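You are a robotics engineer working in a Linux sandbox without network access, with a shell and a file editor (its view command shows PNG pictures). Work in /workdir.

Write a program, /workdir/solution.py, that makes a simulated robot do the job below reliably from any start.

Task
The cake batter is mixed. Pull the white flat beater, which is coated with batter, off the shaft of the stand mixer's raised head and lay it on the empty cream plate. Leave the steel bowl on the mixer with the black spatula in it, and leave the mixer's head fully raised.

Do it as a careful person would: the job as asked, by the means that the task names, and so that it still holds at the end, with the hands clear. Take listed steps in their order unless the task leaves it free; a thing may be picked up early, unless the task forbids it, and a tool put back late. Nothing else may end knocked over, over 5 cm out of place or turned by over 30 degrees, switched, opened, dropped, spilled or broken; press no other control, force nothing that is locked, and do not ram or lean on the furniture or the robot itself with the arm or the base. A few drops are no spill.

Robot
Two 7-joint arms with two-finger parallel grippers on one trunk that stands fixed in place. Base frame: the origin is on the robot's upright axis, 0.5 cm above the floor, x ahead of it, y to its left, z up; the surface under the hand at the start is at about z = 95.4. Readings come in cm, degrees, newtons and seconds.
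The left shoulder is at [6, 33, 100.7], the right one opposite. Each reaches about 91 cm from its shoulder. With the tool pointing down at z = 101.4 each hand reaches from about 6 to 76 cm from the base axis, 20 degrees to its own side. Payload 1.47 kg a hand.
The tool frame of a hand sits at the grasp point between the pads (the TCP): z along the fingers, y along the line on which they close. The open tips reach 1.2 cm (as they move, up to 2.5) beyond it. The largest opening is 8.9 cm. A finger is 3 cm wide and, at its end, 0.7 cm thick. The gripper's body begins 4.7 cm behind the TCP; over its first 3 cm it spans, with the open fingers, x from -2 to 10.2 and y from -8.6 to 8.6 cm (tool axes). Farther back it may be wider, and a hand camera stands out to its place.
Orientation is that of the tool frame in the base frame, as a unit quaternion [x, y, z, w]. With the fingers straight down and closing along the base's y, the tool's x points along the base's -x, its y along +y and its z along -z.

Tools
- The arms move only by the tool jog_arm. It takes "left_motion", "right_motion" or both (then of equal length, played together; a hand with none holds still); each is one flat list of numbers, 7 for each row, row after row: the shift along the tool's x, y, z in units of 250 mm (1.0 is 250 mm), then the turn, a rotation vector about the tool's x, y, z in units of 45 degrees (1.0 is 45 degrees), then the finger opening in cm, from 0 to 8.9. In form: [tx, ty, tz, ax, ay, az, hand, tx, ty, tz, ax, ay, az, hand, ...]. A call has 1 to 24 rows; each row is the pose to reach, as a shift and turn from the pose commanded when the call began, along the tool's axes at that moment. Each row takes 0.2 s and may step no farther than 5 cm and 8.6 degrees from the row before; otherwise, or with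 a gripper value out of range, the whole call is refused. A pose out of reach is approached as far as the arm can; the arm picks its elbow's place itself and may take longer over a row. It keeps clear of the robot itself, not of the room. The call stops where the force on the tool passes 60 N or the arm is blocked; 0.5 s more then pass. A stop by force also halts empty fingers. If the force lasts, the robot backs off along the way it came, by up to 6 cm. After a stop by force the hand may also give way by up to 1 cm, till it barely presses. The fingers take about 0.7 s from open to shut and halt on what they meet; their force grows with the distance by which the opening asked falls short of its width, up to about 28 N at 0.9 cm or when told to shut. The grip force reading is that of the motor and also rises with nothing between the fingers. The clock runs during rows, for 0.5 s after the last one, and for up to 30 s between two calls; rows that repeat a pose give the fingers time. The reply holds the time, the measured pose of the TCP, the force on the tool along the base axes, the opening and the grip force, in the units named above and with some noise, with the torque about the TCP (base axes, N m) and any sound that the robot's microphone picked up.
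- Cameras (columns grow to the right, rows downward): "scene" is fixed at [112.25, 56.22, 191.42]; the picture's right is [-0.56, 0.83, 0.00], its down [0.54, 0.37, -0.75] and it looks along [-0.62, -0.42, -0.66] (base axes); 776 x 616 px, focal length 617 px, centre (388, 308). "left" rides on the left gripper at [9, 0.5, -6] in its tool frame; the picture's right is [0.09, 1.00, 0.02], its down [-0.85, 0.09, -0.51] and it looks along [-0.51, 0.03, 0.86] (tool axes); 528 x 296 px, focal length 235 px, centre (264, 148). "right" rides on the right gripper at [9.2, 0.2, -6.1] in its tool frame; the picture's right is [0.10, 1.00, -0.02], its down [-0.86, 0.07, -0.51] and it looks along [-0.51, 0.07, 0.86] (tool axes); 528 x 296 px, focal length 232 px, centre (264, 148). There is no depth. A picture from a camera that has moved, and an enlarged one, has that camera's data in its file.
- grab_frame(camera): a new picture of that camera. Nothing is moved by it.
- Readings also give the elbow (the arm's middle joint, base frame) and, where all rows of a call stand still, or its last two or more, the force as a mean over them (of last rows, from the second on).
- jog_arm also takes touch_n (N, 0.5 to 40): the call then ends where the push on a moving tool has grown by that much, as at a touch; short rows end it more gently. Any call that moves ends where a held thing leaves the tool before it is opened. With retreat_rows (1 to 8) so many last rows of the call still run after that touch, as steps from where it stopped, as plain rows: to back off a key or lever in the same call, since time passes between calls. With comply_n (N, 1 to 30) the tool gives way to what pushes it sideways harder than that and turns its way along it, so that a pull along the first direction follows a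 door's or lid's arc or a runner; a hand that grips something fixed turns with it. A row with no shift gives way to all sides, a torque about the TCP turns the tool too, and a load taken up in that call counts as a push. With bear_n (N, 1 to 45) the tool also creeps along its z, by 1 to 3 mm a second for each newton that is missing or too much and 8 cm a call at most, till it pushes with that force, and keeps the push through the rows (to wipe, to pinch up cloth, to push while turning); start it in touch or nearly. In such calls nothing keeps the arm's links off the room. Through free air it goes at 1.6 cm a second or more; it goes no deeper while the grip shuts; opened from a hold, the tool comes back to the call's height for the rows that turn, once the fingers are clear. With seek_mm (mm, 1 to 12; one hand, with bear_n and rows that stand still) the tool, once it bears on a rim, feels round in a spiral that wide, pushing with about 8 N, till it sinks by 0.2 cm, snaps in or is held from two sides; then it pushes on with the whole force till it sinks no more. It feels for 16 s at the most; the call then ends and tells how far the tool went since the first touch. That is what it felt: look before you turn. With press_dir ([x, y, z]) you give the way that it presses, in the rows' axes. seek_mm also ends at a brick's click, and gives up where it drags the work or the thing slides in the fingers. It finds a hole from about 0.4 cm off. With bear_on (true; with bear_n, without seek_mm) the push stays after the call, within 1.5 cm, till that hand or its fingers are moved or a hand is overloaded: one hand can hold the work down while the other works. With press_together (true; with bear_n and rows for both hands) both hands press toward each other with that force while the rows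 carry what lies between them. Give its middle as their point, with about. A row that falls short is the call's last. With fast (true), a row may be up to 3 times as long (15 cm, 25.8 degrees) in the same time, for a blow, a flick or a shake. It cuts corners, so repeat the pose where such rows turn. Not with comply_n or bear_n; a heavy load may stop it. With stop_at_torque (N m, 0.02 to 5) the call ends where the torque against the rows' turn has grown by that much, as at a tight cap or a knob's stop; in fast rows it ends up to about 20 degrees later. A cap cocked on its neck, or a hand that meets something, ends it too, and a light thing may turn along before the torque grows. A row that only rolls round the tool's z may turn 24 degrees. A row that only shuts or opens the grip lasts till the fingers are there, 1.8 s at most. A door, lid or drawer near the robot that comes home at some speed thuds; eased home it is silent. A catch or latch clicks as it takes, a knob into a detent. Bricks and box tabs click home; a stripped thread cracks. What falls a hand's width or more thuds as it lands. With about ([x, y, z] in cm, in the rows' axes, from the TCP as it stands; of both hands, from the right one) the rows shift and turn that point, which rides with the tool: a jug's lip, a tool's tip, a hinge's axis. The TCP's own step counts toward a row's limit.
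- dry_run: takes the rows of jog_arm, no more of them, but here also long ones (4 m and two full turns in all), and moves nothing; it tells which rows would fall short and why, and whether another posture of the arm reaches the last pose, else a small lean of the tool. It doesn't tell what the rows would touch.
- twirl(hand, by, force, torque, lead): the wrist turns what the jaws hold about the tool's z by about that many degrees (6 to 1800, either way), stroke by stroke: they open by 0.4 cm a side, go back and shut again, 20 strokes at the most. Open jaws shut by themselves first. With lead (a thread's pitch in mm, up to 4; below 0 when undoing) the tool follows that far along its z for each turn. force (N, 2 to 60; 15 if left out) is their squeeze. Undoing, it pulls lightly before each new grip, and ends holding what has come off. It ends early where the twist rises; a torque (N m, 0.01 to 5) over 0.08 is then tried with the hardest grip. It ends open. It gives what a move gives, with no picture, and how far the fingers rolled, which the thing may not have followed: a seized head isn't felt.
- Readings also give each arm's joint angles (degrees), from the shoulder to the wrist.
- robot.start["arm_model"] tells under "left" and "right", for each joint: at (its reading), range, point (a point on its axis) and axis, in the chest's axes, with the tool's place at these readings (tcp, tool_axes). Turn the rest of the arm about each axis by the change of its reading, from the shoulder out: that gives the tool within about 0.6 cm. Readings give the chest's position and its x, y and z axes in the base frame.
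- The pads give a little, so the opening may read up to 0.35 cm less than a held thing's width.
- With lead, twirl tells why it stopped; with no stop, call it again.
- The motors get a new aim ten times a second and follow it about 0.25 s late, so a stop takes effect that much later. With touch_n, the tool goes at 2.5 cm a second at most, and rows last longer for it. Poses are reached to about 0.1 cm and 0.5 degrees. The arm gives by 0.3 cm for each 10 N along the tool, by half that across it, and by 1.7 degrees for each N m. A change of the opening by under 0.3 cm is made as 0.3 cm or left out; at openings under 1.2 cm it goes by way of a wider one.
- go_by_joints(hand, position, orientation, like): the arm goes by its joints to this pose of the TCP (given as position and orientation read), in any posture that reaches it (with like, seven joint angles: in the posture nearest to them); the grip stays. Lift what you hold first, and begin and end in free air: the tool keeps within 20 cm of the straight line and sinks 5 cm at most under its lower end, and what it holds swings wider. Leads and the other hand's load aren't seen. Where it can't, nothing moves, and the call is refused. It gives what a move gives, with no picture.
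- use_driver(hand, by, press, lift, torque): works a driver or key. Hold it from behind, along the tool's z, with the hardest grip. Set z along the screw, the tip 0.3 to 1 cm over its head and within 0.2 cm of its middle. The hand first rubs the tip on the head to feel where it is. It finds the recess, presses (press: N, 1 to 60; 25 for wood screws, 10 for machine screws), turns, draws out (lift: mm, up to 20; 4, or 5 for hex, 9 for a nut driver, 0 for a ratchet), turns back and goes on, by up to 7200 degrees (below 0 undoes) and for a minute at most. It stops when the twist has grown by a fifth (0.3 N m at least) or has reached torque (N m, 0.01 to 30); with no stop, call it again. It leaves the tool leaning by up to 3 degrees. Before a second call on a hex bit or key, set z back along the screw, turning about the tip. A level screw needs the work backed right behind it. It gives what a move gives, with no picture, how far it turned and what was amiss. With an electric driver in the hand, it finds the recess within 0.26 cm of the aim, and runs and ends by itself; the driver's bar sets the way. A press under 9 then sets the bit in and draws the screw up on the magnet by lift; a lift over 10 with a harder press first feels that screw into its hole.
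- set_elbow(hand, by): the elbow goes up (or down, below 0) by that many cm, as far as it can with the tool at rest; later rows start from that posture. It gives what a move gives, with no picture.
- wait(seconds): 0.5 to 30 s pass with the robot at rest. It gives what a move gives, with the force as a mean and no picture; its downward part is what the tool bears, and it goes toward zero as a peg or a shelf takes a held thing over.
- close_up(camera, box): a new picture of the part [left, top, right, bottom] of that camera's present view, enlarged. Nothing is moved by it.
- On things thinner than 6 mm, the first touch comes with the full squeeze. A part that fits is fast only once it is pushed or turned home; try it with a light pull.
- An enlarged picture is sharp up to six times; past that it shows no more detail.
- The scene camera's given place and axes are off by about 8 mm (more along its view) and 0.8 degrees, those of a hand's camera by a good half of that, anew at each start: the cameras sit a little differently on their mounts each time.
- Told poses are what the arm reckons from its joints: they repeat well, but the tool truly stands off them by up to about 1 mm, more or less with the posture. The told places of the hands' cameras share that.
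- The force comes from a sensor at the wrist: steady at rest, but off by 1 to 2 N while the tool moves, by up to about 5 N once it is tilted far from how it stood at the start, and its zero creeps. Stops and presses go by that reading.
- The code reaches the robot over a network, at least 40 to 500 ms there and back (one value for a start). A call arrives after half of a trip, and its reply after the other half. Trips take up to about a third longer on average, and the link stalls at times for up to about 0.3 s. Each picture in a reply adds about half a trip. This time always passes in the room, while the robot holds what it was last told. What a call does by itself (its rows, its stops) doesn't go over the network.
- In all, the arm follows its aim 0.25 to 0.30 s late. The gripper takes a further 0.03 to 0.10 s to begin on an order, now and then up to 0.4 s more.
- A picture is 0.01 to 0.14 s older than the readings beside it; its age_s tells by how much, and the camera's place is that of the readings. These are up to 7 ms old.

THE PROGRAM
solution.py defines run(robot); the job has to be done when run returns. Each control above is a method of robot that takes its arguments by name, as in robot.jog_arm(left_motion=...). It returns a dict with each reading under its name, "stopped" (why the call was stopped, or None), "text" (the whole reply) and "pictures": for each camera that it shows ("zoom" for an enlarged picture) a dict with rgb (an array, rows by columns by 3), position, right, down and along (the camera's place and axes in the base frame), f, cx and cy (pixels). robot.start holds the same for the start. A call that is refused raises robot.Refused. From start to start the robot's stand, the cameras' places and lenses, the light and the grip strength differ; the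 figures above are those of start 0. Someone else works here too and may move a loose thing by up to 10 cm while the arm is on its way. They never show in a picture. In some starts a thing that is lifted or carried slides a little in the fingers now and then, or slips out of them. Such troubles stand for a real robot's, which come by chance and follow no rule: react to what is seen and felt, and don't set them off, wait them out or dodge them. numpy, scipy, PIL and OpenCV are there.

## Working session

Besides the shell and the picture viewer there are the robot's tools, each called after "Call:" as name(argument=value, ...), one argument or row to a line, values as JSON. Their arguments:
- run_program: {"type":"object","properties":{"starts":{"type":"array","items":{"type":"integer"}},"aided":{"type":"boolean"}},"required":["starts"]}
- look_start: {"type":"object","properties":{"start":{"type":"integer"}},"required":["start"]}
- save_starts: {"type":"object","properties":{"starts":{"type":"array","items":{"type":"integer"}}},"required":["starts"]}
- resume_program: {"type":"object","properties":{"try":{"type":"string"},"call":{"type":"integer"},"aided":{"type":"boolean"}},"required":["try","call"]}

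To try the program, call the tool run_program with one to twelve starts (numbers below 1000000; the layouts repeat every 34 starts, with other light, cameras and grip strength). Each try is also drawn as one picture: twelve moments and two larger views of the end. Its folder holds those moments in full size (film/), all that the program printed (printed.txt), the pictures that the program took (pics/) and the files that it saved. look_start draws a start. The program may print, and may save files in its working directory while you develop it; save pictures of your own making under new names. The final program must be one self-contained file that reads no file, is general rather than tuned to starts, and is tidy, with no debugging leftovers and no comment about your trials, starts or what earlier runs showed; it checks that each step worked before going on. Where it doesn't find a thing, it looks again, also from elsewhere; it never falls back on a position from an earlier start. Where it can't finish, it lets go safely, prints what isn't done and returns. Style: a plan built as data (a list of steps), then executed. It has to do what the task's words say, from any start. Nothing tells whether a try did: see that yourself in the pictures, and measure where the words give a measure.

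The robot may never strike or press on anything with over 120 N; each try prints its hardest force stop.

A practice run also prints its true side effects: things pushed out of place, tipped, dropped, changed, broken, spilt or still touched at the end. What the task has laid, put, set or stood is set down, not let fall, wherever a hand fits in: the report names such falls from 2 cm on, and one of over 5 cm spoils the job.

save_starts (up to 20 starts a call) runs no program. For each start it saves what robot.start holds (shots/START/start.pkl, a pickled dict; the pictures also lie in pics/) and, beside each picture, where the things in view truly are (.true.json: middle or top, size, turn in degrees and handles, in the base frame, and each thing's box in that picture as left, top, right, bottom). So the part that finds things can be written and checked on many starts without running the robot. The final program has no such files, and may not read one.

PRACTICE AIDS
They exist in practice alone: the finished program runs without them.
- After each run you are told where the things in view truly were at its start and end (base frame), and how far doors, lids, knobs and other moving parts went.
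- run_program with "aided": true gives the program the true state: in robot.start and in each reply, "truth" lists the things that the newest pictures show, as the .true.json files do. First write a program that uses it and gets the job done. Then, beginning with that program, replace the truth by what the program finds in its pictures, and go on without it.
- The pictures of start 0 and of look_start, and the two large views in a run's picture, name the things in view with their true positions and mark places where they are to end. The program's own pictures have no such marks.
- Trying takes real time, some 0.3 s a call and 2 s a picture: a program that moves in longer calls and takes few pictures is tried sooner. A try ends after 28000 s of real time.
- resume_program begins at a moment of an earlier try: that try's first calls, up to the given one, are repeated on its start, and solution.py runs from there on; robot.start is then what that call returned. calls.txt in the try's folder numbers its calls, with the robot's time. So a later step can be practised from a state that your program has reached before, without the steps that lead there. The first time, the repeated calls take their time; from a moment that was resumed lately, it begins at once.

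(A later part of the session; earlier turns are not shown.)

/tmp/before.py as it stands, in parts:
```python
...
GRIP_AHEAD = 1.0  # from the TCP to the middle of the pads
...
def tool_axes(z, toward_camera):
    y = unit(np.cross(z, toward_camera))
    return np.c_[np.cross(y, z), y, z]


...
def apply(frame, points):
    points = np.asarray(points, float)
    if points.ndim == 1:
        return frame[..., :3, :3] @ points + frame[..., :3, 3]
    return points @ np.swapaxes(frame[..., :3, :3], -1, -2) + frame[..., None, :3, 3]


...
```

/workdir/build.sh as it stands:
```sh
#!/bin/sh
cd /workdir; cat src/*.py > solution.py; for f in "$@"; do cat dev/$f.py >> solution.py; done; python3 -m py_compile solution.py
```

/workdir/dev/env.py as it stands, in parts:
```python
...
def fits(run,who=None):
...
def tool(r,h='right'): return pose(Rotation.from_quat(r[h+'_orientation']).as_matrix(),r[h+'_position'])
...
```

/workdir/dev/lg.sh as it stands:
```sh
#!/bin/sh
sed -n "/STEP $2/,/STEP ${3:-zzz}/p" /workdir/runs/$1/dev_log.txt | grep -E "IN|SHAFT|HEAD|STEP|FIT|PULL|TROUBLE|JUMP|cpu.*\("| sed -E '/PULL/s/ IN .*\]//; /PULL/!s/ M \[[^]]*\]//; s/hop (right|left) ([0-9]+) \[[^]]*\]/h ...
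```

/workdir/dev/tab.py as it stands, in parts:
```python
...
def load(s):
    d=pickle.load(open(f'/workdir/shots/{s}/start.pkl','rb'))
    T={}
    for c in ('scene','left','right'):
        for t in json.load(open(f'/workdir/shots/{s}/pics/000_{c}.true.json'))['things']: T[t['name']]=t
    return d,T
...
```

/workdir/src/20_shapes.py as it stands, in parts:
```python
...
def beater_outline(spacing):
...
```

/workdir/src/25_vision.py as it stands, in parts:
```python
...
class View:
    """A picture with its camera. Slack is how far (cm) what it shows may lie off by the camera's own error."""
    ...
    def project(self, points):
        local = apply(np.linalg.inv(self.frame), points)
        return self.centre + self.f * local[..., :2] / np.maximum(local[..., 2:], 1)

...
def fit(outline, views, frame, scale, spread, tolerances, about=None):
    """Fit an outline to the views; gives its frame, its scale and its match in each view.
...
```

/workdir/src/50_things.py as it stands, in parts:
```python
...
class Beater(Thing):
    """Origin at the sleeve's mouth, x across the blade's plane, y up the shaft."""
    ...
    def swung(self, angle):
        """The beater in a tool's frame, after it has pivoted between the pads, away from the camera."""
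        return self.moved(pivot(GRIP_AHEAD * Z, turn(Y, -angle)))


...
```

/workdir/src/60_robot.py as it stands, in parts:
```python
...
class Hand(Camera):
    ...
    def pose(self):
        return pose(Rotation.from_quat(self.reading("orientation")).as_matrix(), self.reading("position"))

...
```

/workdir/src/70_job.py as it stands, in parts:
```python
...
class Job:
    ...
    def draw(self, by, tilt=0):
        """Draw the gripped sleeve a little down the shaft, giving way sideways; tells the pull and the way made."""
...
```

View /tmp/f3470.png

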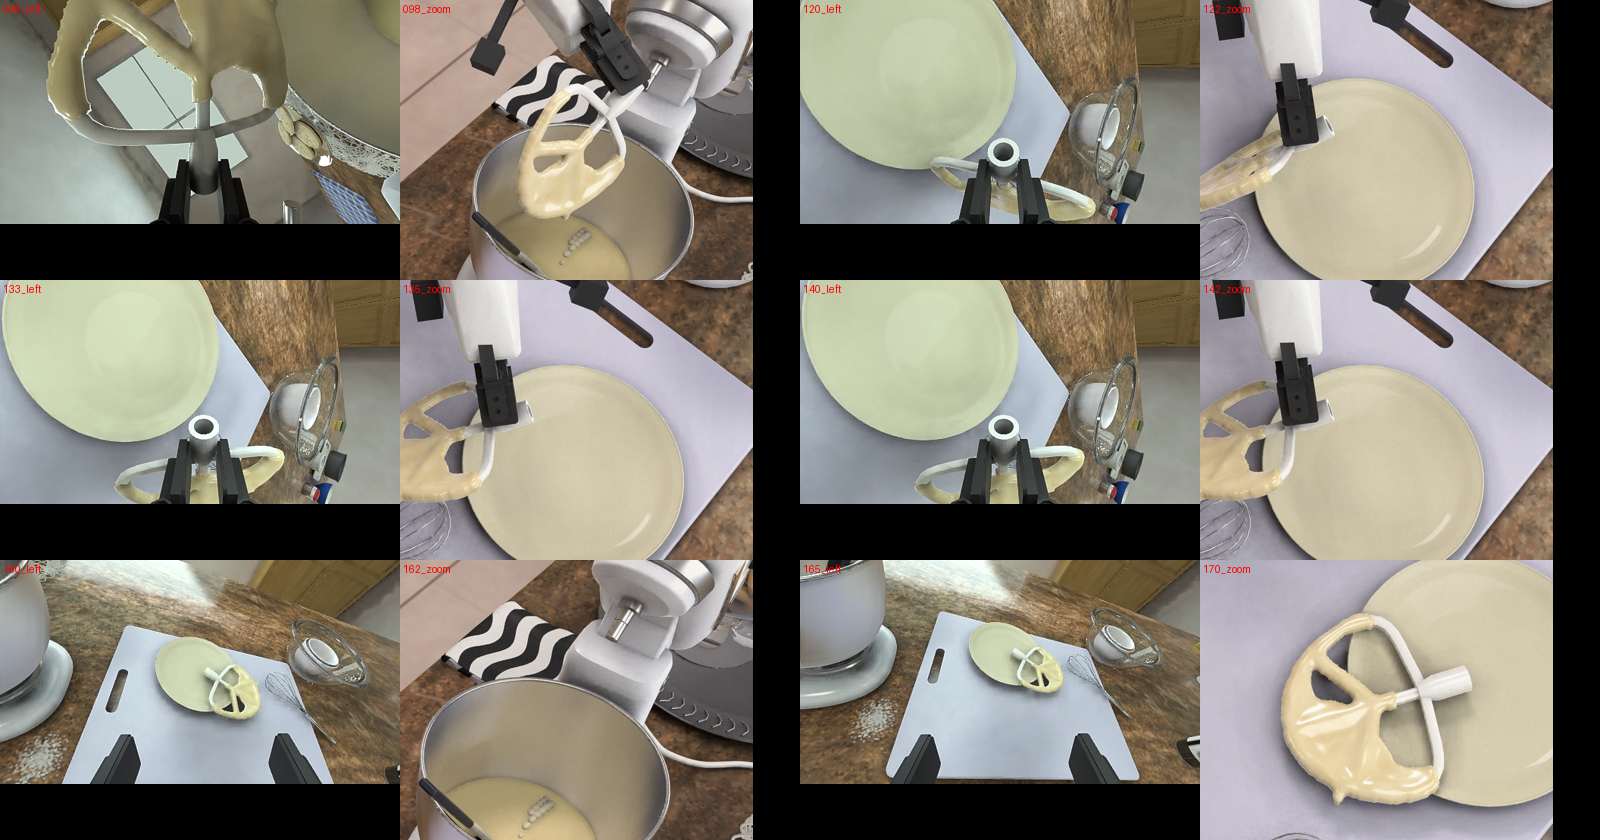

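```bash
cd /workdir && ./build.sh wrap
```

```text
(no output)
```

Call:
run_program(
  starts=[3470],
  aided=true,
)

```text
start 3470: the program ran to its end; ended at 168 s after 129 calls; force stops 0; side effects: none; picture: runs/050_start3470/film.png
truly, at the start (base frame, cm): flat beater middle [76.1, 27.4, 126.0], turned 50.0 degrees; cream side plate middle [80.6, -9.0, 98.3], turned 51.0 degrees; vanilla bottle cap middle [54.9, -62.6, 114.7], turned 176.0 degrees; vanilla bottle middle [54.9, -62.6, 105.6], turned 176.0 degrees; wire whisk middle [69.9, -31.2, 99.0], turned 69.0 degrees
truly, at the end (base frame, cm): flat beater middle [80.7, -9.2, 98.6], turned -58.0 degrees; cream side plate middle [80.6, -9.0, 98.3], turned 51.0 degrees; plastic chopping board middle [72.7, -14.5, 96.7], turned 85.0 degrees; rubber spatula middle [73.4, 19.6, 113.5], turned -109.0 degrees; vanilla bottle cap middle [54.9, -62.6, 114.7], turned 176.0 degrees; wire whisk middle [69.9, -31.2, 99.0], turned 69.0 degrees; steel mixing bowl middle [76.1, 26.0, 108.6], turned 84.0 degrees; vanilla bottle middle [54.9, -62.6, 105.6], turned 176.0 degrees; beater shaft middle [75.9, 34.3, 130.5], turned to 2.8 degrees (shut 0.0, open 360.0)
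truly, parts that move: mixer gear hub turns from 0 (shut) to 360 (open) degrees: 0 at the start, -1 to 1.2 on the way, 1.2 at the end; beater shaft turns from 0 (shut) to 360 (open) degrees: 0 at the start, -2.5 to 2.8 on the way, 2.8 at the end; mixer head turns from 0 (shut) to 57 (open) degrees: 57 at the start, 56.8 to 57 on the way, 57 at the end; mixer speed dial turns from 0 (shut) to 180 (open) degrees: 0 at the start, 0 to 0 on the way, 0 at the end
done: the beater lies on the plate
```

```bash
cd /workdir && sh dev/lg.sh 050_start3470 "lift the" "find the beater" | head -40; cat > solution.py <<'EOF'
import numpy as np, pickle
from scipy.spatial.transform import Rotation
def run(robot):
    r=robot.grab_frame(camera='left'); s=robot.grab_frame(camera='scene')
    st=robot.start
    R=Rotation.from_quat(st['left_orientation'])
    print({k:st[k] for k in st if k.startswith('left_')})
    print('g in tool',R.inv().apply([0,0,-1]).round(2))
    for t in (r['truth']+s['truth']):
        if t['name']=='flat beater': print('beater in tool',R.inv().apply(np.subtract(t['centre'],st['left_position'])).round(1)); break
EOF
```

```text
STEP lift the beater clear t 110.8
    80 l [74.32, 28.06, 133.95] F [1.1, 0.0, -3.0] w 2.0 25.1 IN [ 6.8 -0.   4. ] g [0.5 0.8 0.3]
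STEP see how the beater is held t 114.2
  FIT measure_held [0.5  0.42] [-0.23  0.04 -0.16] tilt 0.2 yaw -0.7
  FIT   pitch -19 roll 29 grip at [-0.38 -0.07  0.34]
STEP make way t 114.2
STEP carry the beater to the plate t 128.2
   . 93 hop 1 [68.05, 28.03, 146.4] 2.0 IN [ 6.7 -0.1  3.9] g [0.2 1.  0.2]
   . 94 hop 0 [62.04, 23.01, 154.16] 2.0 IN [6.8 0.  4. ] g [-0.2  1.   0.1]
   . 95 hop 1 [58.27, 14.72, 156.81] 2.0 IN [6.8 0.1 4.1] g [-0.5  0.9  0.1]
   . 96 hop 8 [57.73, 5.21, 154.23] 2.0 IN [6.7 0.1 4.1] g [-0.7  0.6  0.2]
   . 97 hop 1 [60.26, -3.47, 146.96] 2.0 IN [6.7 0.1 4.1] g [-0.9  0.3  0.3]
   . 98 hop 1 [64.5, -9.46, 136.42] 2.0 IN [6.7 0.  4.1] g [-0.9 -0.1  0.5]
   . 99 hop 1 [69.46, -12.09, 123.75] 2.0 IN [6.7 0.  4. ] g [-0.6 -0.5  0.6]
   . 100 hop 0 [73.72, -11.65, 110.92] 2.0 IN [6.7 0.1 4.1] g [-0.1 -0.6  0.8]
STEP line it up t 138.7
  FIT measure_held [0.5  0.61] [-0.22  0.03 -0.19] tilt -0.9 yaw 1.0
  FIT   pitch -18 roll 26 grip at [-0.62  0.01  0.55]
  FIT spot_plate [0.39 0.66 0.79] [ 0.12  0.07 -0.15] s 1.010
STEP lower it onto the plate t 139.8
    108 l [73.75, -11.65, 103.86] F [0.5, 0.0, -2.7] w 2.0 24.8 IN [6.7 0.  4.1] g [-0.1 -0.6  0.7]
    109 l [73.73, -11.59, 101.87] F [0.4, 0.2, -2.4] w 2.0 25.2 IN [6.8 0.  3.9] g [-0.1 -0.6  0.8] stopped in row 11 (left hand): the force
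STEP see that the plate is under it t 149.6
  FIT spot_plate [0.13 0.4  0.77] [-0.01  0.28 -0.15] s 1.010
STEP let go of it t 149.6
    113 l [73.76, -11.64, 102.29] F [0.4, 0.2, -0.7] w 2.96 0.0 IN [ 6.2 -0.8  5.4] g [-0.1 -0.6  0.7]
    114 l [71.63, -9.95, 105.27] F [0.6, -0.2, -1.0] w 2.96 0.0 IN [ 6.2 -0.8  9.4] g [-0.1 -0.6  0.7]
STEP find the beater t 156.8
```

Call:
resume_program(
  try="049_start3470",
  call=95,
  aided=true,
)

```text
start 3470: the program ran to its end; ended at 134 s after 2 calls; force stops 0; side effects: beater is still touched; picture: runs/051_start3470/film.png
truly, at the start (base frame, cm): flat beater middle [76.1, 27.4, 126.0], turned 50.0 degrees; cream side plate middle [80.6, -9.0, 98.3], turned 51.0 degrees; vanilla bottle cap middle [54.9, -62.6, 114.7], turned 176.0 degrees; vanilla bottle middle [54.9, -62.6, 105.6], turned 176.0 degrees; wire whisk middle [69.9, -31.2, 99.0], turned 69.0 degrees
truly, at the end (base frame, cm): flat beater middle [61.6, -1.2, 157.9], turned -92.0 degrees; cream side plate middle [80.6, -9.0, 98.3], turned 51.0 degrees; vanilla bottle cap middle [54.9, -62.6, 114.7], turned 176.0 degrees; wire whisk middle [69.9, -31.2, 99.0], turned 69.0 degrees; mixer gear hub middle [75.9, 35.3, 133.0], turned to 0.6 degrees (shut 0.0, open 360.0); beater shaft middle [75.9, 34.3, 130.5], turned to 1.3 degrees (shut 0.0, open 360.0); vanilla bottle middle [54.9, -62.6, 105.6], turned 176.0 degrees
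truly, parts that move: mixer gear hub turns from 0 (shut) to 360 (open) degrees: 0 at the start, -0.9 to 0.6 on the way, 0.6 at the end; beater shaft turns from 0 (shut) to 360 (open) degrees: 0 at the start, -2.3 to 1.3 on the way, 1.3 at the end; mixer head turns from 0 (shut) to 57 (open) degrees: 57 at the start, 56.8 to 57 on the way, 57 at the end; mixer speed dial turns from 0 (shut) to 180 (open) degrees: 0 at the start, 0 to 0 on the way, 0 at the end
{'left_position': [57.7, 4.77, 153.97], 'left_orientation': [0.667, -0.381, 0.627, -0.127], 'left_contact_force': [1.1, -0.1, -2.7], 'left_moment': [0.05, 0.04, -0.03], 'left_gripper_width': 1.95, 'left_grip_force': 25.1, 'left_joint angles': [82.1, 0.9, -51.0, 64.5, -20.9, 37.6, -21.2], 'left_elbow': [10.63, 29.81, 129.91]}
g in tool [-0.74  0.65  0.18]
beater in tool [6.7 0.1 4.7]
```

Call:
resume_program(
  try="049_start3470",
  call=97,
  aided=true,
)

```text
start 3470: the program ran to its end; ended at 137 s after 2 calls; force stops 0; side effects: beater is still touched; picture: runs/052_start3470/film.png
truly, at the start (base frame, cm): flat beater middle [76.1, 27.4, 126.0], turned 50.0 degrees; cream side plate middle [80.6, -9.0, 98.3], turned 51.0 degrees; vanilla bottle cap middle [54.9, -62.6, 114.7], turned 176.0 degrees; vanilla bottle middle [54.9, -62.6, 105.6], turned 176.0 degrees; wire whisk middle [69.9, -31.2, 99.0], turned 69.0 degrees
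truly, at the end (base frame, cm): flat beater middle [66.3, -10.7, 130.0], turned -125.0 degrees; cream side plate middle [80.6, -9.0, 98.3], turned 51.0 degrees; vanilla bottle cap middle [54.9, -62.6, 114.7], turned 176.0 degrees; plastic chopping board middle [72.7, -14.5, 96.7], turned 85.0 degrees; rubber spatula middle [73.4, 19.6, 113.5], turned -109.0 degrees; wire whisk middle [69.9, -31.2, 99.0], turned 69.0 degrees; vanilla bottle middle [54.9, -62.6, 105.6], turned 176.0 degrees
truly, parts that move: mixer gear hub turns from 0 (shut) to 360 (open) degrees: 0.6 at the start, 0.6 to 0.6 on the way, 0.6 at the end; beater shaft turns from 0 (shut) to 360 (open) degrees: 1.3 at the start, 1.3 to 1.3 on the way, 1.3 at the end
{'left_position': [64.62, -9.54, 136.04], 'left_orientation': [0.847, -0.119, 0.502, 0.128], 'left_contact_force': [1.2, -0.3, -2.4], 'left_moment': [-0.05, 0.04, -0.04], 'left_gripper_width': 1.92, 'left_grip_force': 25.0, 'left_joint angles': [54.9, 23.1, -24.1, 55.4, -6.7, 42.5, 24.1], 'left_elbow': [16.93, 21.21, 125.81]}
g in tool [-0.88 -0.1   0.46]
beater in tool [-4.2 -0.1  4.4]
```

```bash
cd /workdir; cat dev/modes.py dev/inject.py
```

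```text
MODES = {None: 'drop', 310: 'rim', 319: 'rim', 323: 'rim', 317: 'sunk', 342: 'sunk', 325: 'giveup'}

# ======== fault injection
import os
_rng = np.random.default_rng()
_start = int(os.getcwd().split('start')[-1]) if 'start' in os.getcwd() else None
MODE = MODES.get(_start, MODES.get(None))
dlog('TROUBLE? MODE', MODE, os.getcwd())
def once(name, before=None, after=None, instead=None):
    k = [s.name for s in PLAN].index(name); act = PLAN[k].action; st = []
    def f(job):
        first = not st; st.append(1)
        if first and instead: return instead(job)
        if first and before: before(job)
        act(job)
        if first and after: after(job)
    PLAN[k] = PLAN[k]._replace(action=f)
def _drop(job, far):
    h = job.taker
    d = unit((h.arm.points[0] - job.plate.place) * (1, 1, 0)) @ turn(Z, _rng.uniform(-35, 35)) * far
    h.glide(shifted(h.pose, d))
    dlog('TROUBLE? DROP', d)
    h.set_fingers(6); h.set_fingers(0)
if MODE == 'drop': once('carry the beater to the plate', after=lambda j: _drop(j, _rng.uniform(14, 20)))
if MODE == 'rim': once('carry the beater to the plate', after=lambda j: _drop(j, _rng.uniform(7, 11)))
if MODE == 'on': once('carry the beater to the plate', after=lambda j: _drop(j, 0.1))
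if MODE == 'plate':
    def f(job): job.plate = job.plate.moved(pose(place=turn(Z, _rng.uniform(130, 270)) @ X * 9))
    once('carry the beater to the plate', before=f)
if MODE == 'head': once("steady the mixer's head", instead=lambda j: None)
if MODE == 'sunk':
    once("steady the mixer's head", instead=lambda j: None); once('ease the beater out of its seat', instead=lambda j: None)
    def f(job):
        for _ in range(30):
            if job.draw(0.2)[1] > 2.5: break
        raise Trouble('injected')
    once("pull the beater off", instead=f)
if MODE == 'giveup':
    def f(job): raise Trouble('injected')
    k = [s.name for s in PLAN].index('see how the beater is held'); PLAN[k] = PLAN[k]._replace(action=f)
```

```bash
cd /workdir && cp solution_048.py solution.py
cat > dev/gstat.py <<'EOF'
import sys,pickle,glob,numpy as np
from scipy.spatial.transform import Rotation
np.set_printoptions(precision=2,suppress=True,linewidth=200)
for d in sorted(sum([glob.glob('/workdir/runs/'+a+'*') for a in sys.argv[1:]],[])):
    try: C=pickle.load(open(d+'/calls.pkl','rb'))
    except Exception: continue
    H=[(a['hand'],r) for st,c,a,r in C if st.startswith('carry') and c=='go_by_joints']
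    if not H: continue
    h=H[0][0]; g=np.array([Rotation.from_quat(r[h+'_orientation']).inv().apply([0,0,-1]) for _,r in H])
    print(d.split('/')[-1],h,'hops',len(H),'min gx %.2f'%g[:,0].min(),'end',g[-1],'zmax %.0f'%(max(r[h+'_position'][2] for _,r in H)-H[-1][1][h+'_position'][2]))
EOF
python dev/gstat.py 039 041 047 050; cat dev/env.py; ls dev; cat dev/lone.py | head -30
```

```text
039_start204 right hops 6 min gx 0.18 end [ 0.18 -0.39  0.9 ] zmax 38
039_start205 right hops 6 min gx 0.20 end [ 0.2  -0.4   0.89] zmax 40
039_start207 right hops 5 min gx 0.19 end [ 0.19 -0.41  0.89] zmax 38
039_start208 right hops 8 min gx 0.19 end [ 0.19 -0.5   0.85] zmax 50
039_start209 right hops 9 min gx 0.05 end [ 0.05 -0.45  0.89] zmax 60
039_start210 right hops 7 min gx 0.18 end [ 0.18 -0.5   0.85] zmax 27
039_start211 right hops 5 min gx 0.18 end [ 0.18 -0.51  0.84] zmax 29
039_start212 right hops 8 min gx 0.18 end [ 0.18 -0.65  0.74] zmax 50
039_start213 right hops 8 min gx 0.10 end [ 0.1  -0.47  0.88] zmax 34
039_start214 right hops 7 min gx 0.20 end [ 0.2  -0.51  0.84] zmax 26
039_start215 right hops 5 min gx 0.10 end [ 0.1  -0.47  0.87] zmax 25
039_start216 right hops 6 min gx 0.20 end [ 0.2  -0.39  0.9 ] zmax 32
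041_start273 right hops 5 min gx 0.20 end [ 0.2  -0.39  0.9 ] zmax 35
041_start274 left hops 8 min gx -0.90 end [-0.11 -0.63  0.76] zmax 45
041_start275 right hops 6 min gx 0.20 end [ 0.2 -0.4  0.9] zmax 34
041_start277 right hops 5 min gx 0.10 end [ 0.1  -0.49  0.87] zmax 31
041_start279 right hops 5 min gx 0.19 end [ 0.19 -0.51  0.84] zmax 35
041_start281 right hops 6 min gx 0.07 end [ 0.07 -0.5   0.87] zmax 40
041_start283 right hops 7 min gx 0.07 end [ 0.18 -0.59  0.79] zmax 28
041_start285 right hops 6 min gx 0.18 end [ 0.18 -0.5   0.85] zmax 34
041_start287 right hops 8 min gx -0.92 end [ 0.15 -0.69  0.71] zmax 24
041_start288 right hops 7 min gx -0.02 end [ 0.19 -0.51  0.84] zmax 30
041_start290 right hops 5 min gx 0.20 end [ 0.2  -0.5   0.85] zmax 36
041_start291 right hops 5 min gx 0.10 end [ 0.1  -0.49  0.86] zmax 31
047_start478 left hops 8 min gx -0.98 end [-0.11 -0.67  0.74] zmax 28
047_start580 left hops 8 min gx -0.90 end [-0.1  -0.66  0.75] zmax 43
047_start648 left hops 8 min gx -0.89 end [-0.07 -0.67  0.74] zmax 45
047_start716 left hops 8 min gx -0.11 end [-0.11 -0.64  0.76] zmax 37
047_start750 left hops 8 min gx -0.91 end [-0.09 -0.67  0.74] zmax 44
047_start784 left hops 11 min gx -0.98 end [-0.14 -0.68  0.72] zmax 61
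050_start3470 left hops 8 min gx -0.90 end [-0.14 -0.65  0.75] zmax 46
import glob,sys
for f in sorted(glob.glob('/workdir/src/*.py')): exec(compile(open(f).read(),f,'exec'))
_keep=dict(globals())
exec(open('/workdir/dev/lib.py').read())
globals().update(_keep)
sys.path.insert(0,'/workdir/dev'); from tab import load,ALL; from mont import mont; from PIL import Image
np.set_printoptions(precision=2,suppress=True,linewidth=160)
def rect(c,o,ex,ey,xr,yr,px=30,grid=1):
    xs=np.arange(xr[0],xr[1],1/px); ys=np.arange(yr[1],yr[0],-1/px)
    P=o+xs[None,:,None]*ex+ys[:,None,None]*ey; uv=(proj(c,P)-0.5).astype(np.float32)
    im=cv2.remap(c['rgb'],uv[...,0],uv[...,1],cv2.INTER_LINEAR); g=im.copy()
    for x in range(int(xr[0]),int(xr[1])+1):
        if x%grid==0: cv2.line(g,(int((x-xr[0])*px),0),(int((x-xr[0])*px),9999),(255,0,0) if x%(5*grid)==0 else (0,0,255),1)
    for y in range(int(yr[0]),int(yr[1])+1):
        if y%grid==0: cv2.line(g,(0,int((yr[1]-y)*px)),(9999,int((yr[1]-y)*px)),(255,0,0) if y%(5*grid)==0 else (0,0,255),1)
    im=cv2.addWeighted(im,.7,g,.3,0)
    for x in range(int(xr[0]),int(xr[1])+1):
        if x%grid==0: cv2.putText(im,str(x),(int((x-xr[0])*px),im.shape[0]-4),0,0.35,(255,255,0))
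    for y in range(int(yr[0]),int(yr[1])+1):
        if y%grid==0: cv2.putText(im,str(y),(0,int((yr[1]-y)*px)),0,0.35,(255,255,0))
    return Image.fromarray(im)
def draw(v,out,F,s,im=None,col=(255,0,0),k=1):
    if im is None: im=cv2.resize(v.rgb,None,fx=k,fy=k,interpolation=cv2.INTER_CUBIC)
    P=apply(F,s*out[:,:3]); n=unit(np.cross(P-v.frame[:3,3],out[:,3:6]@F[:3,:3].T)); sd=np.sign(np.sum(n*(out[:,6:9]@F[:3,:3].T),1,keepdims=True))
    for q in v.project(P+sd*n*s*out[:,9:])*k: cv2.circle(im,tuple(int(x) for x in np.clip(q,-99,9999)),1,col,-1)
    return im
def mkview(d):
    v=View.__new__(View); v.__dict__.update(d); v.fields={}; return v
def fits(run,who=None):
    out=[]
    for d in sorted(glob.glob(f'/workdir/runs/{run}')):
        try: L=pickle.load(open(d+'/fits.pkl','rb'))
        except Exception: continue
        for f in L:
            if who is None or who in f['who']:
                f['run']=d.split('/')[-1]; f['views']=[mkview(v) for v in f['views']]; out.append(f)
    return out
def tool(r,h='right'): return pose(Rotation.from_quat(r[h+'_orientation']).as_matrix(),r[h+'_position'])
def drawballs(v,C,R,k=2,col=(255,0,0),im=None):
    if im is None: im=cv2.resize(v.rgb,None,fx=k,fy=k,interpolation=cv2.INTER_CUBIC)
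    for c,r in zip(C,R):
        d=(c-v.frame[:3,3])@v.frame[:3,2]
        if d>3: cv2.circle(im,tuple(int(x) for x in v.project(c)*k),int(r*v.f/d*k),col,1)
    return im
class Dummy:
    class Refused(Exception): pass
def truejob(s):
    r=Dummy(); r.start,T=load(s); j=Job(r)
    c,M,u,sc=truth_frame(T)
    j.mixer=Mixer(pose(M,c+7.5*sc*u),sc); j.beater=j.mixer.seated; j.head=j.mixer.head
    p=T['cream side plate']; j.plate=Plate(pose(place=[*p['centre'][:2],p['foot_top_z'][1]]),p['size'][0]/21)
    return j,T
e1.py
e2.py
e3.py
e4.py
e5.py
env.py
gstat.py
inhand.py
inject.py
jumps.py
kin.py
last.py
lg.sh
lib.py
lone.py
m1.png
modes.py
mont.py
once.py
remix.py
res.py
shaft.py
slips.py
sum.sh
t.py
tab.py
unused.py
wrap.py
y1.py
y2.py
y3.py
y4.py
y5.py
exec(open('/workdir/dev/env.py').read())
for d in sys.argv[1:]:
    C=pickle.load(open(f'/workdir/runs/{d}/calls.pkl','rb'))
    f=[x for x in fits(d,'find_mixer')][-1]; m=Mixer(*f['result'][:2]); R=m.head.frame[:3,:3]
    k=max(i for i,c in enumerate(C) if c[0]=='grip the sleeve')
    G=tool(C[k][3],'left'); rest=np.array([c for c in C[:k] if c[1]=='wait'][-1][3]['left_contact_force'])
    print('==',d)
    for c in C[k-3:]:
        if not any(w in c[0] for w in ('grip the sl','ease','pull','feel')): break
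        r=c[3]; P=tool(r,'left'); T={t['name']:t for t in r.get('truth') or []}
        dd=(apply(P,1.5*Z)-apply(G,1.5*Z))@R; rot=Rotation.from_matrix(P[:3,:3]@G[:3,:3].T).as_rotvec(degrees=True)@R
        print(c[0][:4],'d %5.2f %5.2f %5.2f'%tuple(dd),'rot %4.1f %4.1f %4.1f'%tuple(rot),'F %3.0f %3.0f %3.0f'%tuple((r['left_contact_force']-rest)@R),'M %.1f'%length(r['left_moment']),'sh',T.get('beater shaft',{}).get('now'),'POP' if 'pop' in r['text'] else '')
```

```bash
cd /workdir && for r in 047_start716 050_start3470 047_start478 041_start287 041_start285; do echo $r; sed -n '/STEP carry/,/STEP line/p' runs/$r/dev_log.txt | grep hop | cut -c1-150; done; python - <<'EOF'
exec(open('/workdir/dev/env.py').read())
s,T=load(2); print(s['arm_model']['left']['range']); print(ALL)
EOF
```

```text
047_start716
   . 92 hop left 3 [ -0.  51. 110.  15.  88. -43.  64.] [76.72, 16.69, 135.81] 2.0 IN [6.9 0.  3.6] g [0.4 0.9 0. ]
   . 93 hop left 5 [ 14.  51. 110.  11.  83. -27.  73.] [74.78, 4.26, 141.9] 2.0 IN [6.9 0.  3.6] g [ 0.2  0.9 -0.3]
   . 94 hop left 2 [19. 50. 83. 18. 64. -7. 72.] [73.52, -0.26, 148.83] 2.0 IN [ 6.9 -0.   3.6] g [ 0.8  0.4 -0.5]
   . 95 hop left 1 [23. 50. 55. 25. 45. 13. 70.] [68.79, -12.75, 146.73] 2.0 IN [6.8 0.  3.6] g [ 0.8 -0.4 -0.4]
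   . 96 hop left 2 [25. 49. 42. 29. 36. 23. 70.] [67.64, -18.44, 140.05] 2.0 IN [ 6.9 -0.   3.6] g [ 0.7 -0.7 -0.1]
   . 97 hop left 4 [27. 49. 28. 32. 27. 33. 69.] [68.39, -20.85, 130.66] 2.0 IN [ 6.9 -0.   3.6] g [ 0.4 -0.9  0.2]
   . 98 hop left 1 [30. 49. 14. 36. 18. 42. 68.] [70.53, -18.83, 120.29] 2.0 IN [ 6.9 -0.   3.6] g [ 0.2 -0.8  0.5]
   . 99 hop left 3 [32. 49.  0. 39.  8. 52. 67.] [73.48, -11.81, 111.34] 2.0 IN [ 6.8 -0.   3.6] g [-0.1 -0.6  0.8]
050_start3470
   . 93 hop left 1 [106. -33. -73.  78. -47.  31. -86.] [68.05, 28.03, 146.4] 2.0 IN [ 6.7 -0.1  3.9] g [0.2 1.  0.2]
   . 94 hop left 0 [ 96. -21. -64.  73. -38.  33. -64.] [62.04, 23.01, 154.16] 2.0 IN [6.8 0.  4. ] g [-0.2  1.   0.1]
   . 95 hop left 1 [ 86. -10. -54.  68. -29.  36. -42.] [58.27, 14.72, 156.81] 2.0 IN [6.8 0.1 4.1] g [-0.5  0.9  0.1]
   . 96 hop left 8 [ 76.   1. -45.  64. -21.  38. -21.] [57.73, 5.21, 154.23] 2.0 IN [6.7 0.1 4.1] g [-0.7  0.6  0.2]
   . 97 hop left 1 [ 66.  13. -36.  59. -12.  41.   1.] [60.26, -3.47, 146.96] 2.0 IN [6.7 0.1 4.1] g [-0.9  0.3  0.3]
   . 98 hop left 1 [ 56.  24. -27.  54.  -4.  44.  23.] [64.5, -9.46, 136.42] 2.0 IN [6.7 0.  4.1] g [-0.9 -0.1  0.5]
   . 99 hop left 1 [ 46.  35. -18.  49.   5.  46.  45.] [69.46, -12.09, 123.75] 2.0 IN [6.7 0.  4. ] g [-0.6 -0.5  0.6]
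   . 100 hop left 0 [36. 47. -9. 44. 14. 49. 67.] [73.72, -11.65, 110.92] 2.0 IN [6.7 0.1 4.1] g [-0.1 -0.6  0.8]
047_start478
   . 95 hop left 0 [-48.  38.  89.  78. -29.  21. -77.] [73.54, 14.89, 137.1] 1.99 IN [7.  0.  3.5] g [-0.4  0.9  0.2]
   . 96 hop left 0 [-31.  42.  87.  71.  -7.  21. -52.] [70.39, 2.21, 139.27] 1.99 IN [6.9 0.1 3.5] g [-1.   0.3  0.1]
   . 97 hop left 2 [-24.  42.  81.  65.  -7.  27. -31.] [71.29, -0.34, 136.62] 1.99 IN [6.9 0.1 3.5] g [-1.  -0.1  0.2]
   . 98 hop left 2 [-17.  42.  74.  60.  -7.  32. -11.] [71.65, -2.86, 134.13] 1.99 IN [6.9 0.1 3.5] g [-0.9 -0.4  0.3]
   . 99 hop left 5 [-10.  43.  68.  54.  -8.  38.   9.] [71.35, -5.43, 131.96] 1.99 IN [ 6.9 -0.   3.6] g [-0.7 -0.6  0.3]
   . 100 hop left 3 [-3. 43. 61. 49. -8. 44. 29.] [70.59, -7.88, 130.0] 1.99 IN [ 6.9 -0.   3.5] g [-0.4 -0.8  0.4]
   . 101 hop left 1 [14. 45. 32. 46. -1. 46. 49.] [73.33, -10.84, 117.16] 1.99 IN [6.9 0.  3.6] g [-0.2 -0.8  0.6]
   . 102 hop left 1 [31. 47.  3. 43.  6. 47. 68.] [74.01, -12.04, 110.92] 1.99 IN [ 6.8 -0.   3.5] g [-0.1 -0.7  0.7]
041_start287
   . 87 hop right 1 [ 61.  45. -58.  49.  30.  19. 105.] [73.44, 9.7, 135.82] 2.0
   . 88 hop right 1 [ 57.  43. -56.  48.  27.  23.  78.] [75.45, 5.34, 135.96] 2.0
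   . 89 hop right 6 [ 53.  41. -54.  47.  25.  27.  51.] [76.97, 0.89, 136.13] 2.0
   . 90 hop right 3 [ 49.  39. -52.  46.  23.  32.  25.] [78.13, -3.57, 136.45] 2.0
   . 91 hop right 3 [ 44.  40. -49.  49.  22.  34.  -5.] [81.46, -9.64, 130.53] 2.0
   . 92 hop right 3 [ 38.  41. -46.  52.  20.  37. -34.] [83.68, -15.88, 124.58] 2.0
   . 93 hop right 3 [ 33.  42. -43.  55.  19.  40. -63.] [84.8, -22.32, 118.59] 2.0
   . 94 hop right 3 [ 28.  43. -40.  58.  18.  43. -92.] [84.93, -28.64, 112.75] 2.0
041_start285
   . 74 hop right 3 [  50.   -7.    2.  100. -104.   40. -119.] [50.16, 8.82, 137.57] 1.85
   . 75 hop right 1 [  46.   -2.   -3.  103. -100.   45. -108.] [59.87, 0.51, 128.55] 1.81
   . 76 hop right 2 [ 42.  -1.  -5. 105. -83.  47. -90.] [62.61, -5.98, 121.93] 1.81
   . 77 hop right 2 [ 39.   1.  -7. 107. -66.  48. -73.] [63.5, -12.17, 115.23] 1.81
   . 78 hop right 2 [ 35.   2.  -9. 109. -50.  50. -55.] [62.75, -17.41, 108.97] 1.81
   . 79 hop right 3 [ 31.   3. -11. 111. -33.  51. -37.] [60.83, -21.2, 103.2] 1.81
[[-175.0, 175.0], [-116.0, 118.0], [-175.0, 175.0], [-3.0, 181.0], [-175.0, 175.0], [-95.0, 178.0], [-175.0, 175.0]]
[0, 34, 204, 238, 1, 35, 205, 239, 2, 36, 70, 104, 138, 206, 240, 3, 37, 207, 241, 4, 208, 242, 5, 209, 243, 6, 210, 244, 7, 41, 211, 245, 8, 212, 246, 9, 213, 247, 10, 44, 214, 248, 11, 215, 249, 12, 46, 216, 250, 13, 217, 251, 14, 218, 252, 15, 49, 83, 117, 219, 253, 16, 220, 254, 17, 221, 255, 18, 52, 222, 256, 19, 223, 257]
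```

```bash
cd /workdir && cat dev/res.py; cat > dev/held.py <<'EOF'
exec(open('/workdir/dev/env.py').read())
M=[]
for pat in ('039*','040*','041*','045*','046*','047*','050*'):
    for f in fits(pat,'measure_held'): M.append((f['run'],f['step'][:4],f['result'][2]))
A=np.array([m[2] for m in M]); print(len(A)); print(np.percentile(A,[0,2,10,50,90],axis=0)); print(np.percentile(A.mean(1),[0,2,10,50]),np.percentile(A.max(1),[0,2,10,50]))
for m in sorted(M,key=lambda m:m[2].mean())[:8]: print(m)
EOF
python dev/held.py
```

```text
import pickle, glob
np.set_printoptions(precision=2, suppress=True, linewidth=200)
def resumed(robot, run, start):
    now = robot.start
    class R:
        pass
    r = R(); r.start = pickle.load(open(f'/workdir/shots/{start}/start.pkl', 'rb'))
    job = Job(r); job.link.robot = robot; job.link.readings.update(now)
    F = pickle.load(open(f'/workdir/runs/{run}/fits.pkl', 'rb'))
    F = [f for f in F if f['readings']['t'] <= now['t']]
    last = lambda who: [f for f in F if f['who'] == who][-1]['result'][:2]
    job.mixer = Mixer(*last('find_mixer')); job.head = job.mixer.head; job.plate = Plate(*last('spot_plate'))
    job.beater = Beater(*last('measure_beater'))
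    return job
124
[[0.25 0.  ]
 [0.32 0.19]
 [0.36 0.28]
 [0.43 0.49]
 [0.5  0.61]]
[0.2  0.27 0.35 0.46] [0.25 0.33 0.39 0.5 ]
('039_start207', 'line', array([0.39, 0.  ], dtype=float32))
('040_start220', 'line', array([0.25, 0.2 ], dtype=float32))
('040_start220', 'line', array([0.35, 0.18], dtype=float32))
('040_start220', 'line', array([0.33, 0.2 ], dtype=float32))
('039_start214', 'line', array([0.32, 0.25], dtype=float32))
('040_start219', 'line', array([0.33, 0.25], dtype=float32))
('047_start784', 'line', array([0.38, 0.22], dtype=float32))
('046_start716', 'see ', array([0.42, 0.21], dtype=float32))
```

Call:
save_starts(
  starts=[3470,3433,20,21,22,23,24,25,26,27,28,29,30,31,32],
)

```text
shots/3470: start.pkl, pics/000_scene.true.json, pics/000_right.true.json, pics/000_left.true.json
shots/3433: start.pkl, pics/000_scene.true.json, pics/000_right.true.json, pics/000_left.true.json
shots/20: start.pkl, pics/000_scene.true.json, pics/000_right.true.json, pics/000_left.true.json
shots/21: start.pkl, pics/000_scene.true.json, pics/000_right.true.json, pics/000_left.true.json
shots/22: start.pkl, pics/000_scene.true.json, pics/000_right.true.json, pics/000_left.true.json
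shots/23: start.pkl, pics/000_scene.true.json, pics/000_right.true.json, pics/000_left.true.json
shots/24: start.pkl, pics/000_scene.true.json, pics/000_right.true.json, pics/000_left.true.json
shots/25: start.pkl, pics/000_scene.true.json, pics/000_right.true.json, pics/000_left.true.json
shots/26: start.pkl, pics/000_scene.true.json, pics/000_right.true.json, pics/000_left.true.json
shots/27: start.pkl, pics/000_scene.true.json, pics/000_right.true.json, pics/000_left.true.json
shots/28: start.pkl, pics/000_scene.true.json, pics/000_right.true.json, pics/000_left.true.json
shots/29: start.pkl, pics/000_scene.true.json, pics/000_right.true.json, pics/000_left.true.json
shots/30: start.pkl, pics/000_scene.true.json, pics/000_right.true.json, pics/000_left.true.json
shots/31: start.pkl, pics/000_scene.true.json, pics/000_right.true.json, pics/000_left.true.json
shots/32: start.pkl, pics/000_scene.true.json, pics/000_right.true.json, pics/000_left.true.json
```

```bash
cd /workdir && nproc && cat > dev/held2.py <<'EOF'
import os; os.environ['OMP_NUM_THREADS']='1'; os.environ['OPENBLAS_NUM_THREADS']='1'
exec(open('/workdir/dev/env.py').read())
import json
def pic(n):
    d='/workdir/runs/049_start3470/pics/'+n; p=json.load(open(d+'.json')); p['rgb']=np.array(Image.open(d+'.png').convert('RGB')); return p
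def cases():
    out=[]
    ref=fits('050_start3470','measure_held')[0]; P0=tool(ref['readings'],'left')
    held=Beater(np.linalg.inv(P0)@ref['result'][0],ref['result'][1])
    st=pickle.load(open('/workdir/shots/3470/start.pkl','rb')); mount=np.linalg.inv(tool(st,'left'))@View(st['pictures']['left'],0).frame
    cal=np.linalg.inv(P0)@ref['views'][0].frame
    for a,b,c in (('096_left','097_scene','098_zoom'),('120_left','121_scene','122_zoom'),('133_left','134_scene','135_zoom')):
        v=View(pic(a),0.2); P=v.frame@np.linalg.inv(mount); v.frame=P@cal
        s=View(pic(b),0.5); s.frame=ref['views'][1].frame
        out.append(('fail'+a,[v,s],P,held))
    for pat in ('039*','040*','041*','047*'):
        for f in fits(pat,'measure_held'):
            P=tool(f['readings'],f['taker']); out.append((f['run']+f['step'][:4],f['views'],P,Beater(np.linalg.inv(P)@f['guesses'][0][0],f['guesses'][0][1])))
    return out
def ang(h): return np.degrees(np.arctan2(-h[2,1],-h[0,1])), np.degrees(np.arcsin(-h[1,0]))
def work(k):
    name,views,P,held=CS[k]
    pinch=P@pose(tool_axes(Y,held.frame[:3,1]),GRIP_AHEAD*Z)
    F=[fit(beater_outline(0.7),views,P@held.swung(sw).frame,held.scale,(0.4,0.4,0.03,4,0,6,0),(0.5,0.25,0.12),P@pose(tool_axes(Y,held.swung(sw).frame[:3,1]),GRIP_AHEAD*Z)) for sw in [0,0]+list(range(-30,180,15))]
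    A=np.array([ang(np.linalg.inv(P)@f[0]) for f in F]); S=np.array([f[2].sum() for f in F]); b=S.argmax()
    far=np.abs(A[:,0]-A[b,0])>20; w=np.flatnonzero(far)[S[far].argmax()]
    return name,np.round(ang(held.frame)),A[b].round(),F[b][2],A[w].round(),F[w][2]
CS=cases()
if __name__=='__main__':
    from multiprocessing import Pool
    R=Pool().map(work,range(len(CS)))
    for r in R[:3]+sorted(R[3:],key=lambda r:r[3].sum()-r[5].sum())[:12]: print(*r)
    print('wrong',np.percentile([r[5].mean() for r in R],[10,50,90,100]),np.percentile([r[5] for r in R],[10,50,90,100],axis=0))
EOF
time python dev/held2.py
```

```text
2
fail096_left [19. 29.] [19. 29.] [0.56 0.59] [121.  13.] [0.24 0.32]
fail120_left [19. 29.] [149.  23.] [0.17 0.35] [ 5. 13.] [0.19 0.18]
fail133_left [19. 29.] [156.  23.] [0.11 0.44] [94. -1.] [0.11 0.33]
039_start205line [ 24. -21.] [-39.   8.] [0.23 0.  ] [ 49. -22.] [0.23 0.  ]
040_start221line [ 83. -28.] [-101.   -0.] [0.17 0.  ] [ 82. -22.] [0.   0.16]
040_start223see  [87. 83.] [-120.   81.] [0.2 0. ] [-92.  39.] [0.2 0. ]
040_start219line [ 66. -38.] [ 48. -40.] [0.01 0.07] [ 16. -25.] [0.08 0.  ]
039_start209line [ 34. -33.] [-11.  -8.] [0.18 0.  ] [ 84. -31.] [0.   0.18]
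039_start209see  [89. 84.] [-135.   47.] [0.17 0.  ] [-94.  43.] [0.17 0.  ]
040_start218line [ 37. -38.] [ -4. -38.] [0.   0.16] [ 53. -40.] [0.   0.16]
040_start220line [123. -16.] [152.  -4.] [0.   0.23] [-147.  -13.] [0.23 0.  ]
040_start223line [ 61. -30.] [ 84. -28.] [0.   0.15] [ 29. -26.] [0.13 0.  ]
041_start285line [ 15. -31.] [ 50. -34.] [-0.    0.15] [ 12. -11.] [0.14 0.  ]
040_start219see  [71. 69.] [-99.  47.] [0.23 0.  ] [-141.   75.] [0.21 0.  ]
040_start239line [ 84. -25.] [157. -18.] [0.18 0.  ] [-167.  -19.] [0.17 0.  ]
wrong [0.01 0.07 0.1  0.28] [[0.   0.  ]
 [0.01 0.  ]
 [0.17 0.17]
 [0.25 0.33]]
real	2m15.307s
user	4m11.596s
sys	0m2.855s
```

```bash
cd /workdir && sed -i "s/Beater(np.linalg.inv(P)@f\['guesses'\]\[0\]\[0\]/Beater(f['guesses'][0][0]/" dev/held2.py && cat > dev/held3.py <<'EOF'
__name__='x'; exec(open('/workdir/dev/held2.py').read())
ims=[]
for name,views,P,held in CS[1:3]:
    F=[fit(beater_outline(0.7),views,P@held.swung(sw).frame,held.scale,(1,1,0.03,15,0,10,0),(1,0.5,0.25,0.12),P@pose(tool_axes(Y,held.swung(sw).frame[:3,1]),GRIP_AHEAD*Z)) for sw in range(-30,180,20)]
    for f in F: h=np.linalg.inv(P)@f[0]; print(np.round(ang(h)),f[2],apply(np.linalg.inv(h),GRIP_AHEAD*Z))
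    f=max(F,key=lambda f:f[2].sum())
    ims.append(draw(views[0],beater_outline(0.4),f[0],f[1])); im=draw(views[1],beater_outline(0.4),f[0],f[1],k=2); c=(views[1].project(P[:3,3])*2).astype(int); ims.append(im[c[1]-148:c[1]+148,c[0]-264:c[0]+264])
print(apply(np.linalg.inv(held.frame),GRIP_AHEAD*Z))
Image.fromarray(np.vstack([np.hstack(ims[:2]),np.hstack(ims[2:])])).save('/tmp/h3.png')
EOF
time python dev/held3.py
```

```text
[11. 71.] [0.27 0.13] [-0.75 -0.98  3.39]
[-22.  67.] [0.26 0.15] [-2.25 -3.87  9.83]
[14. 81.] [0.26 0.14] [-0.81  0.92  3.68]
[77. 50.] [0.33 0.11] [ 5.08  7.65 -4.17]
[44. 73.] [0.37 0.18] [-0.79  2.    3.6 ]
[77. 79.] [0.34 0.12] [-0.94  4.45 -2.12]
[145.  21.] [0.09 0.33] [-0.99  1.61  0.73]
[144.  20.] [0.08 0.34] [-1.07  1.81  0.4 ]
[146.  22.] [0.13 0.35] [-0.71  1.86  0.33]
[-171.   77.] [0.18 0.13] [-0.76 -1.49 -1.37]
[-171.   78.] [0.15 0.17] [-0.63 -1.6  -1.76]
[10. 70.] [0.26 0.13] [-0.62 -0.69  3.22]
[-11.  73.] [0.17 0.12] [-1.66 -0.72  7.24]
[46. 30.] [0.2  0.06] [-0.5  -2.12  0.09]
[41. 42.] [0.18 0.08] [-0.45 -2.26  0.43]
[43. 73.] [0.32 0.15] [-0.7   2.47  3.86]
[76. 79.] [0.3  0.18] [-1.01  3.97 -1.88]
[84. -4.] [0.12 0.17] [ 1.87 -2.52 -1.  ]
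[134.  60.] [0.15 0.22] [-0.59 -0.95  0.89]
[137.  56.] [0.11 0.23] [-0.55 -1.64  0.9 ]
[176.  15.] [0.09 0.22] [-4.54 -2.04 -0.13]
[178.  70.] [0.1  0.17] [-1.05 -2.25  2.26]
[-0.38 -0.07  0.34]
real	0m6.793s
user	0m5.444s
sys	0m0.927s
```

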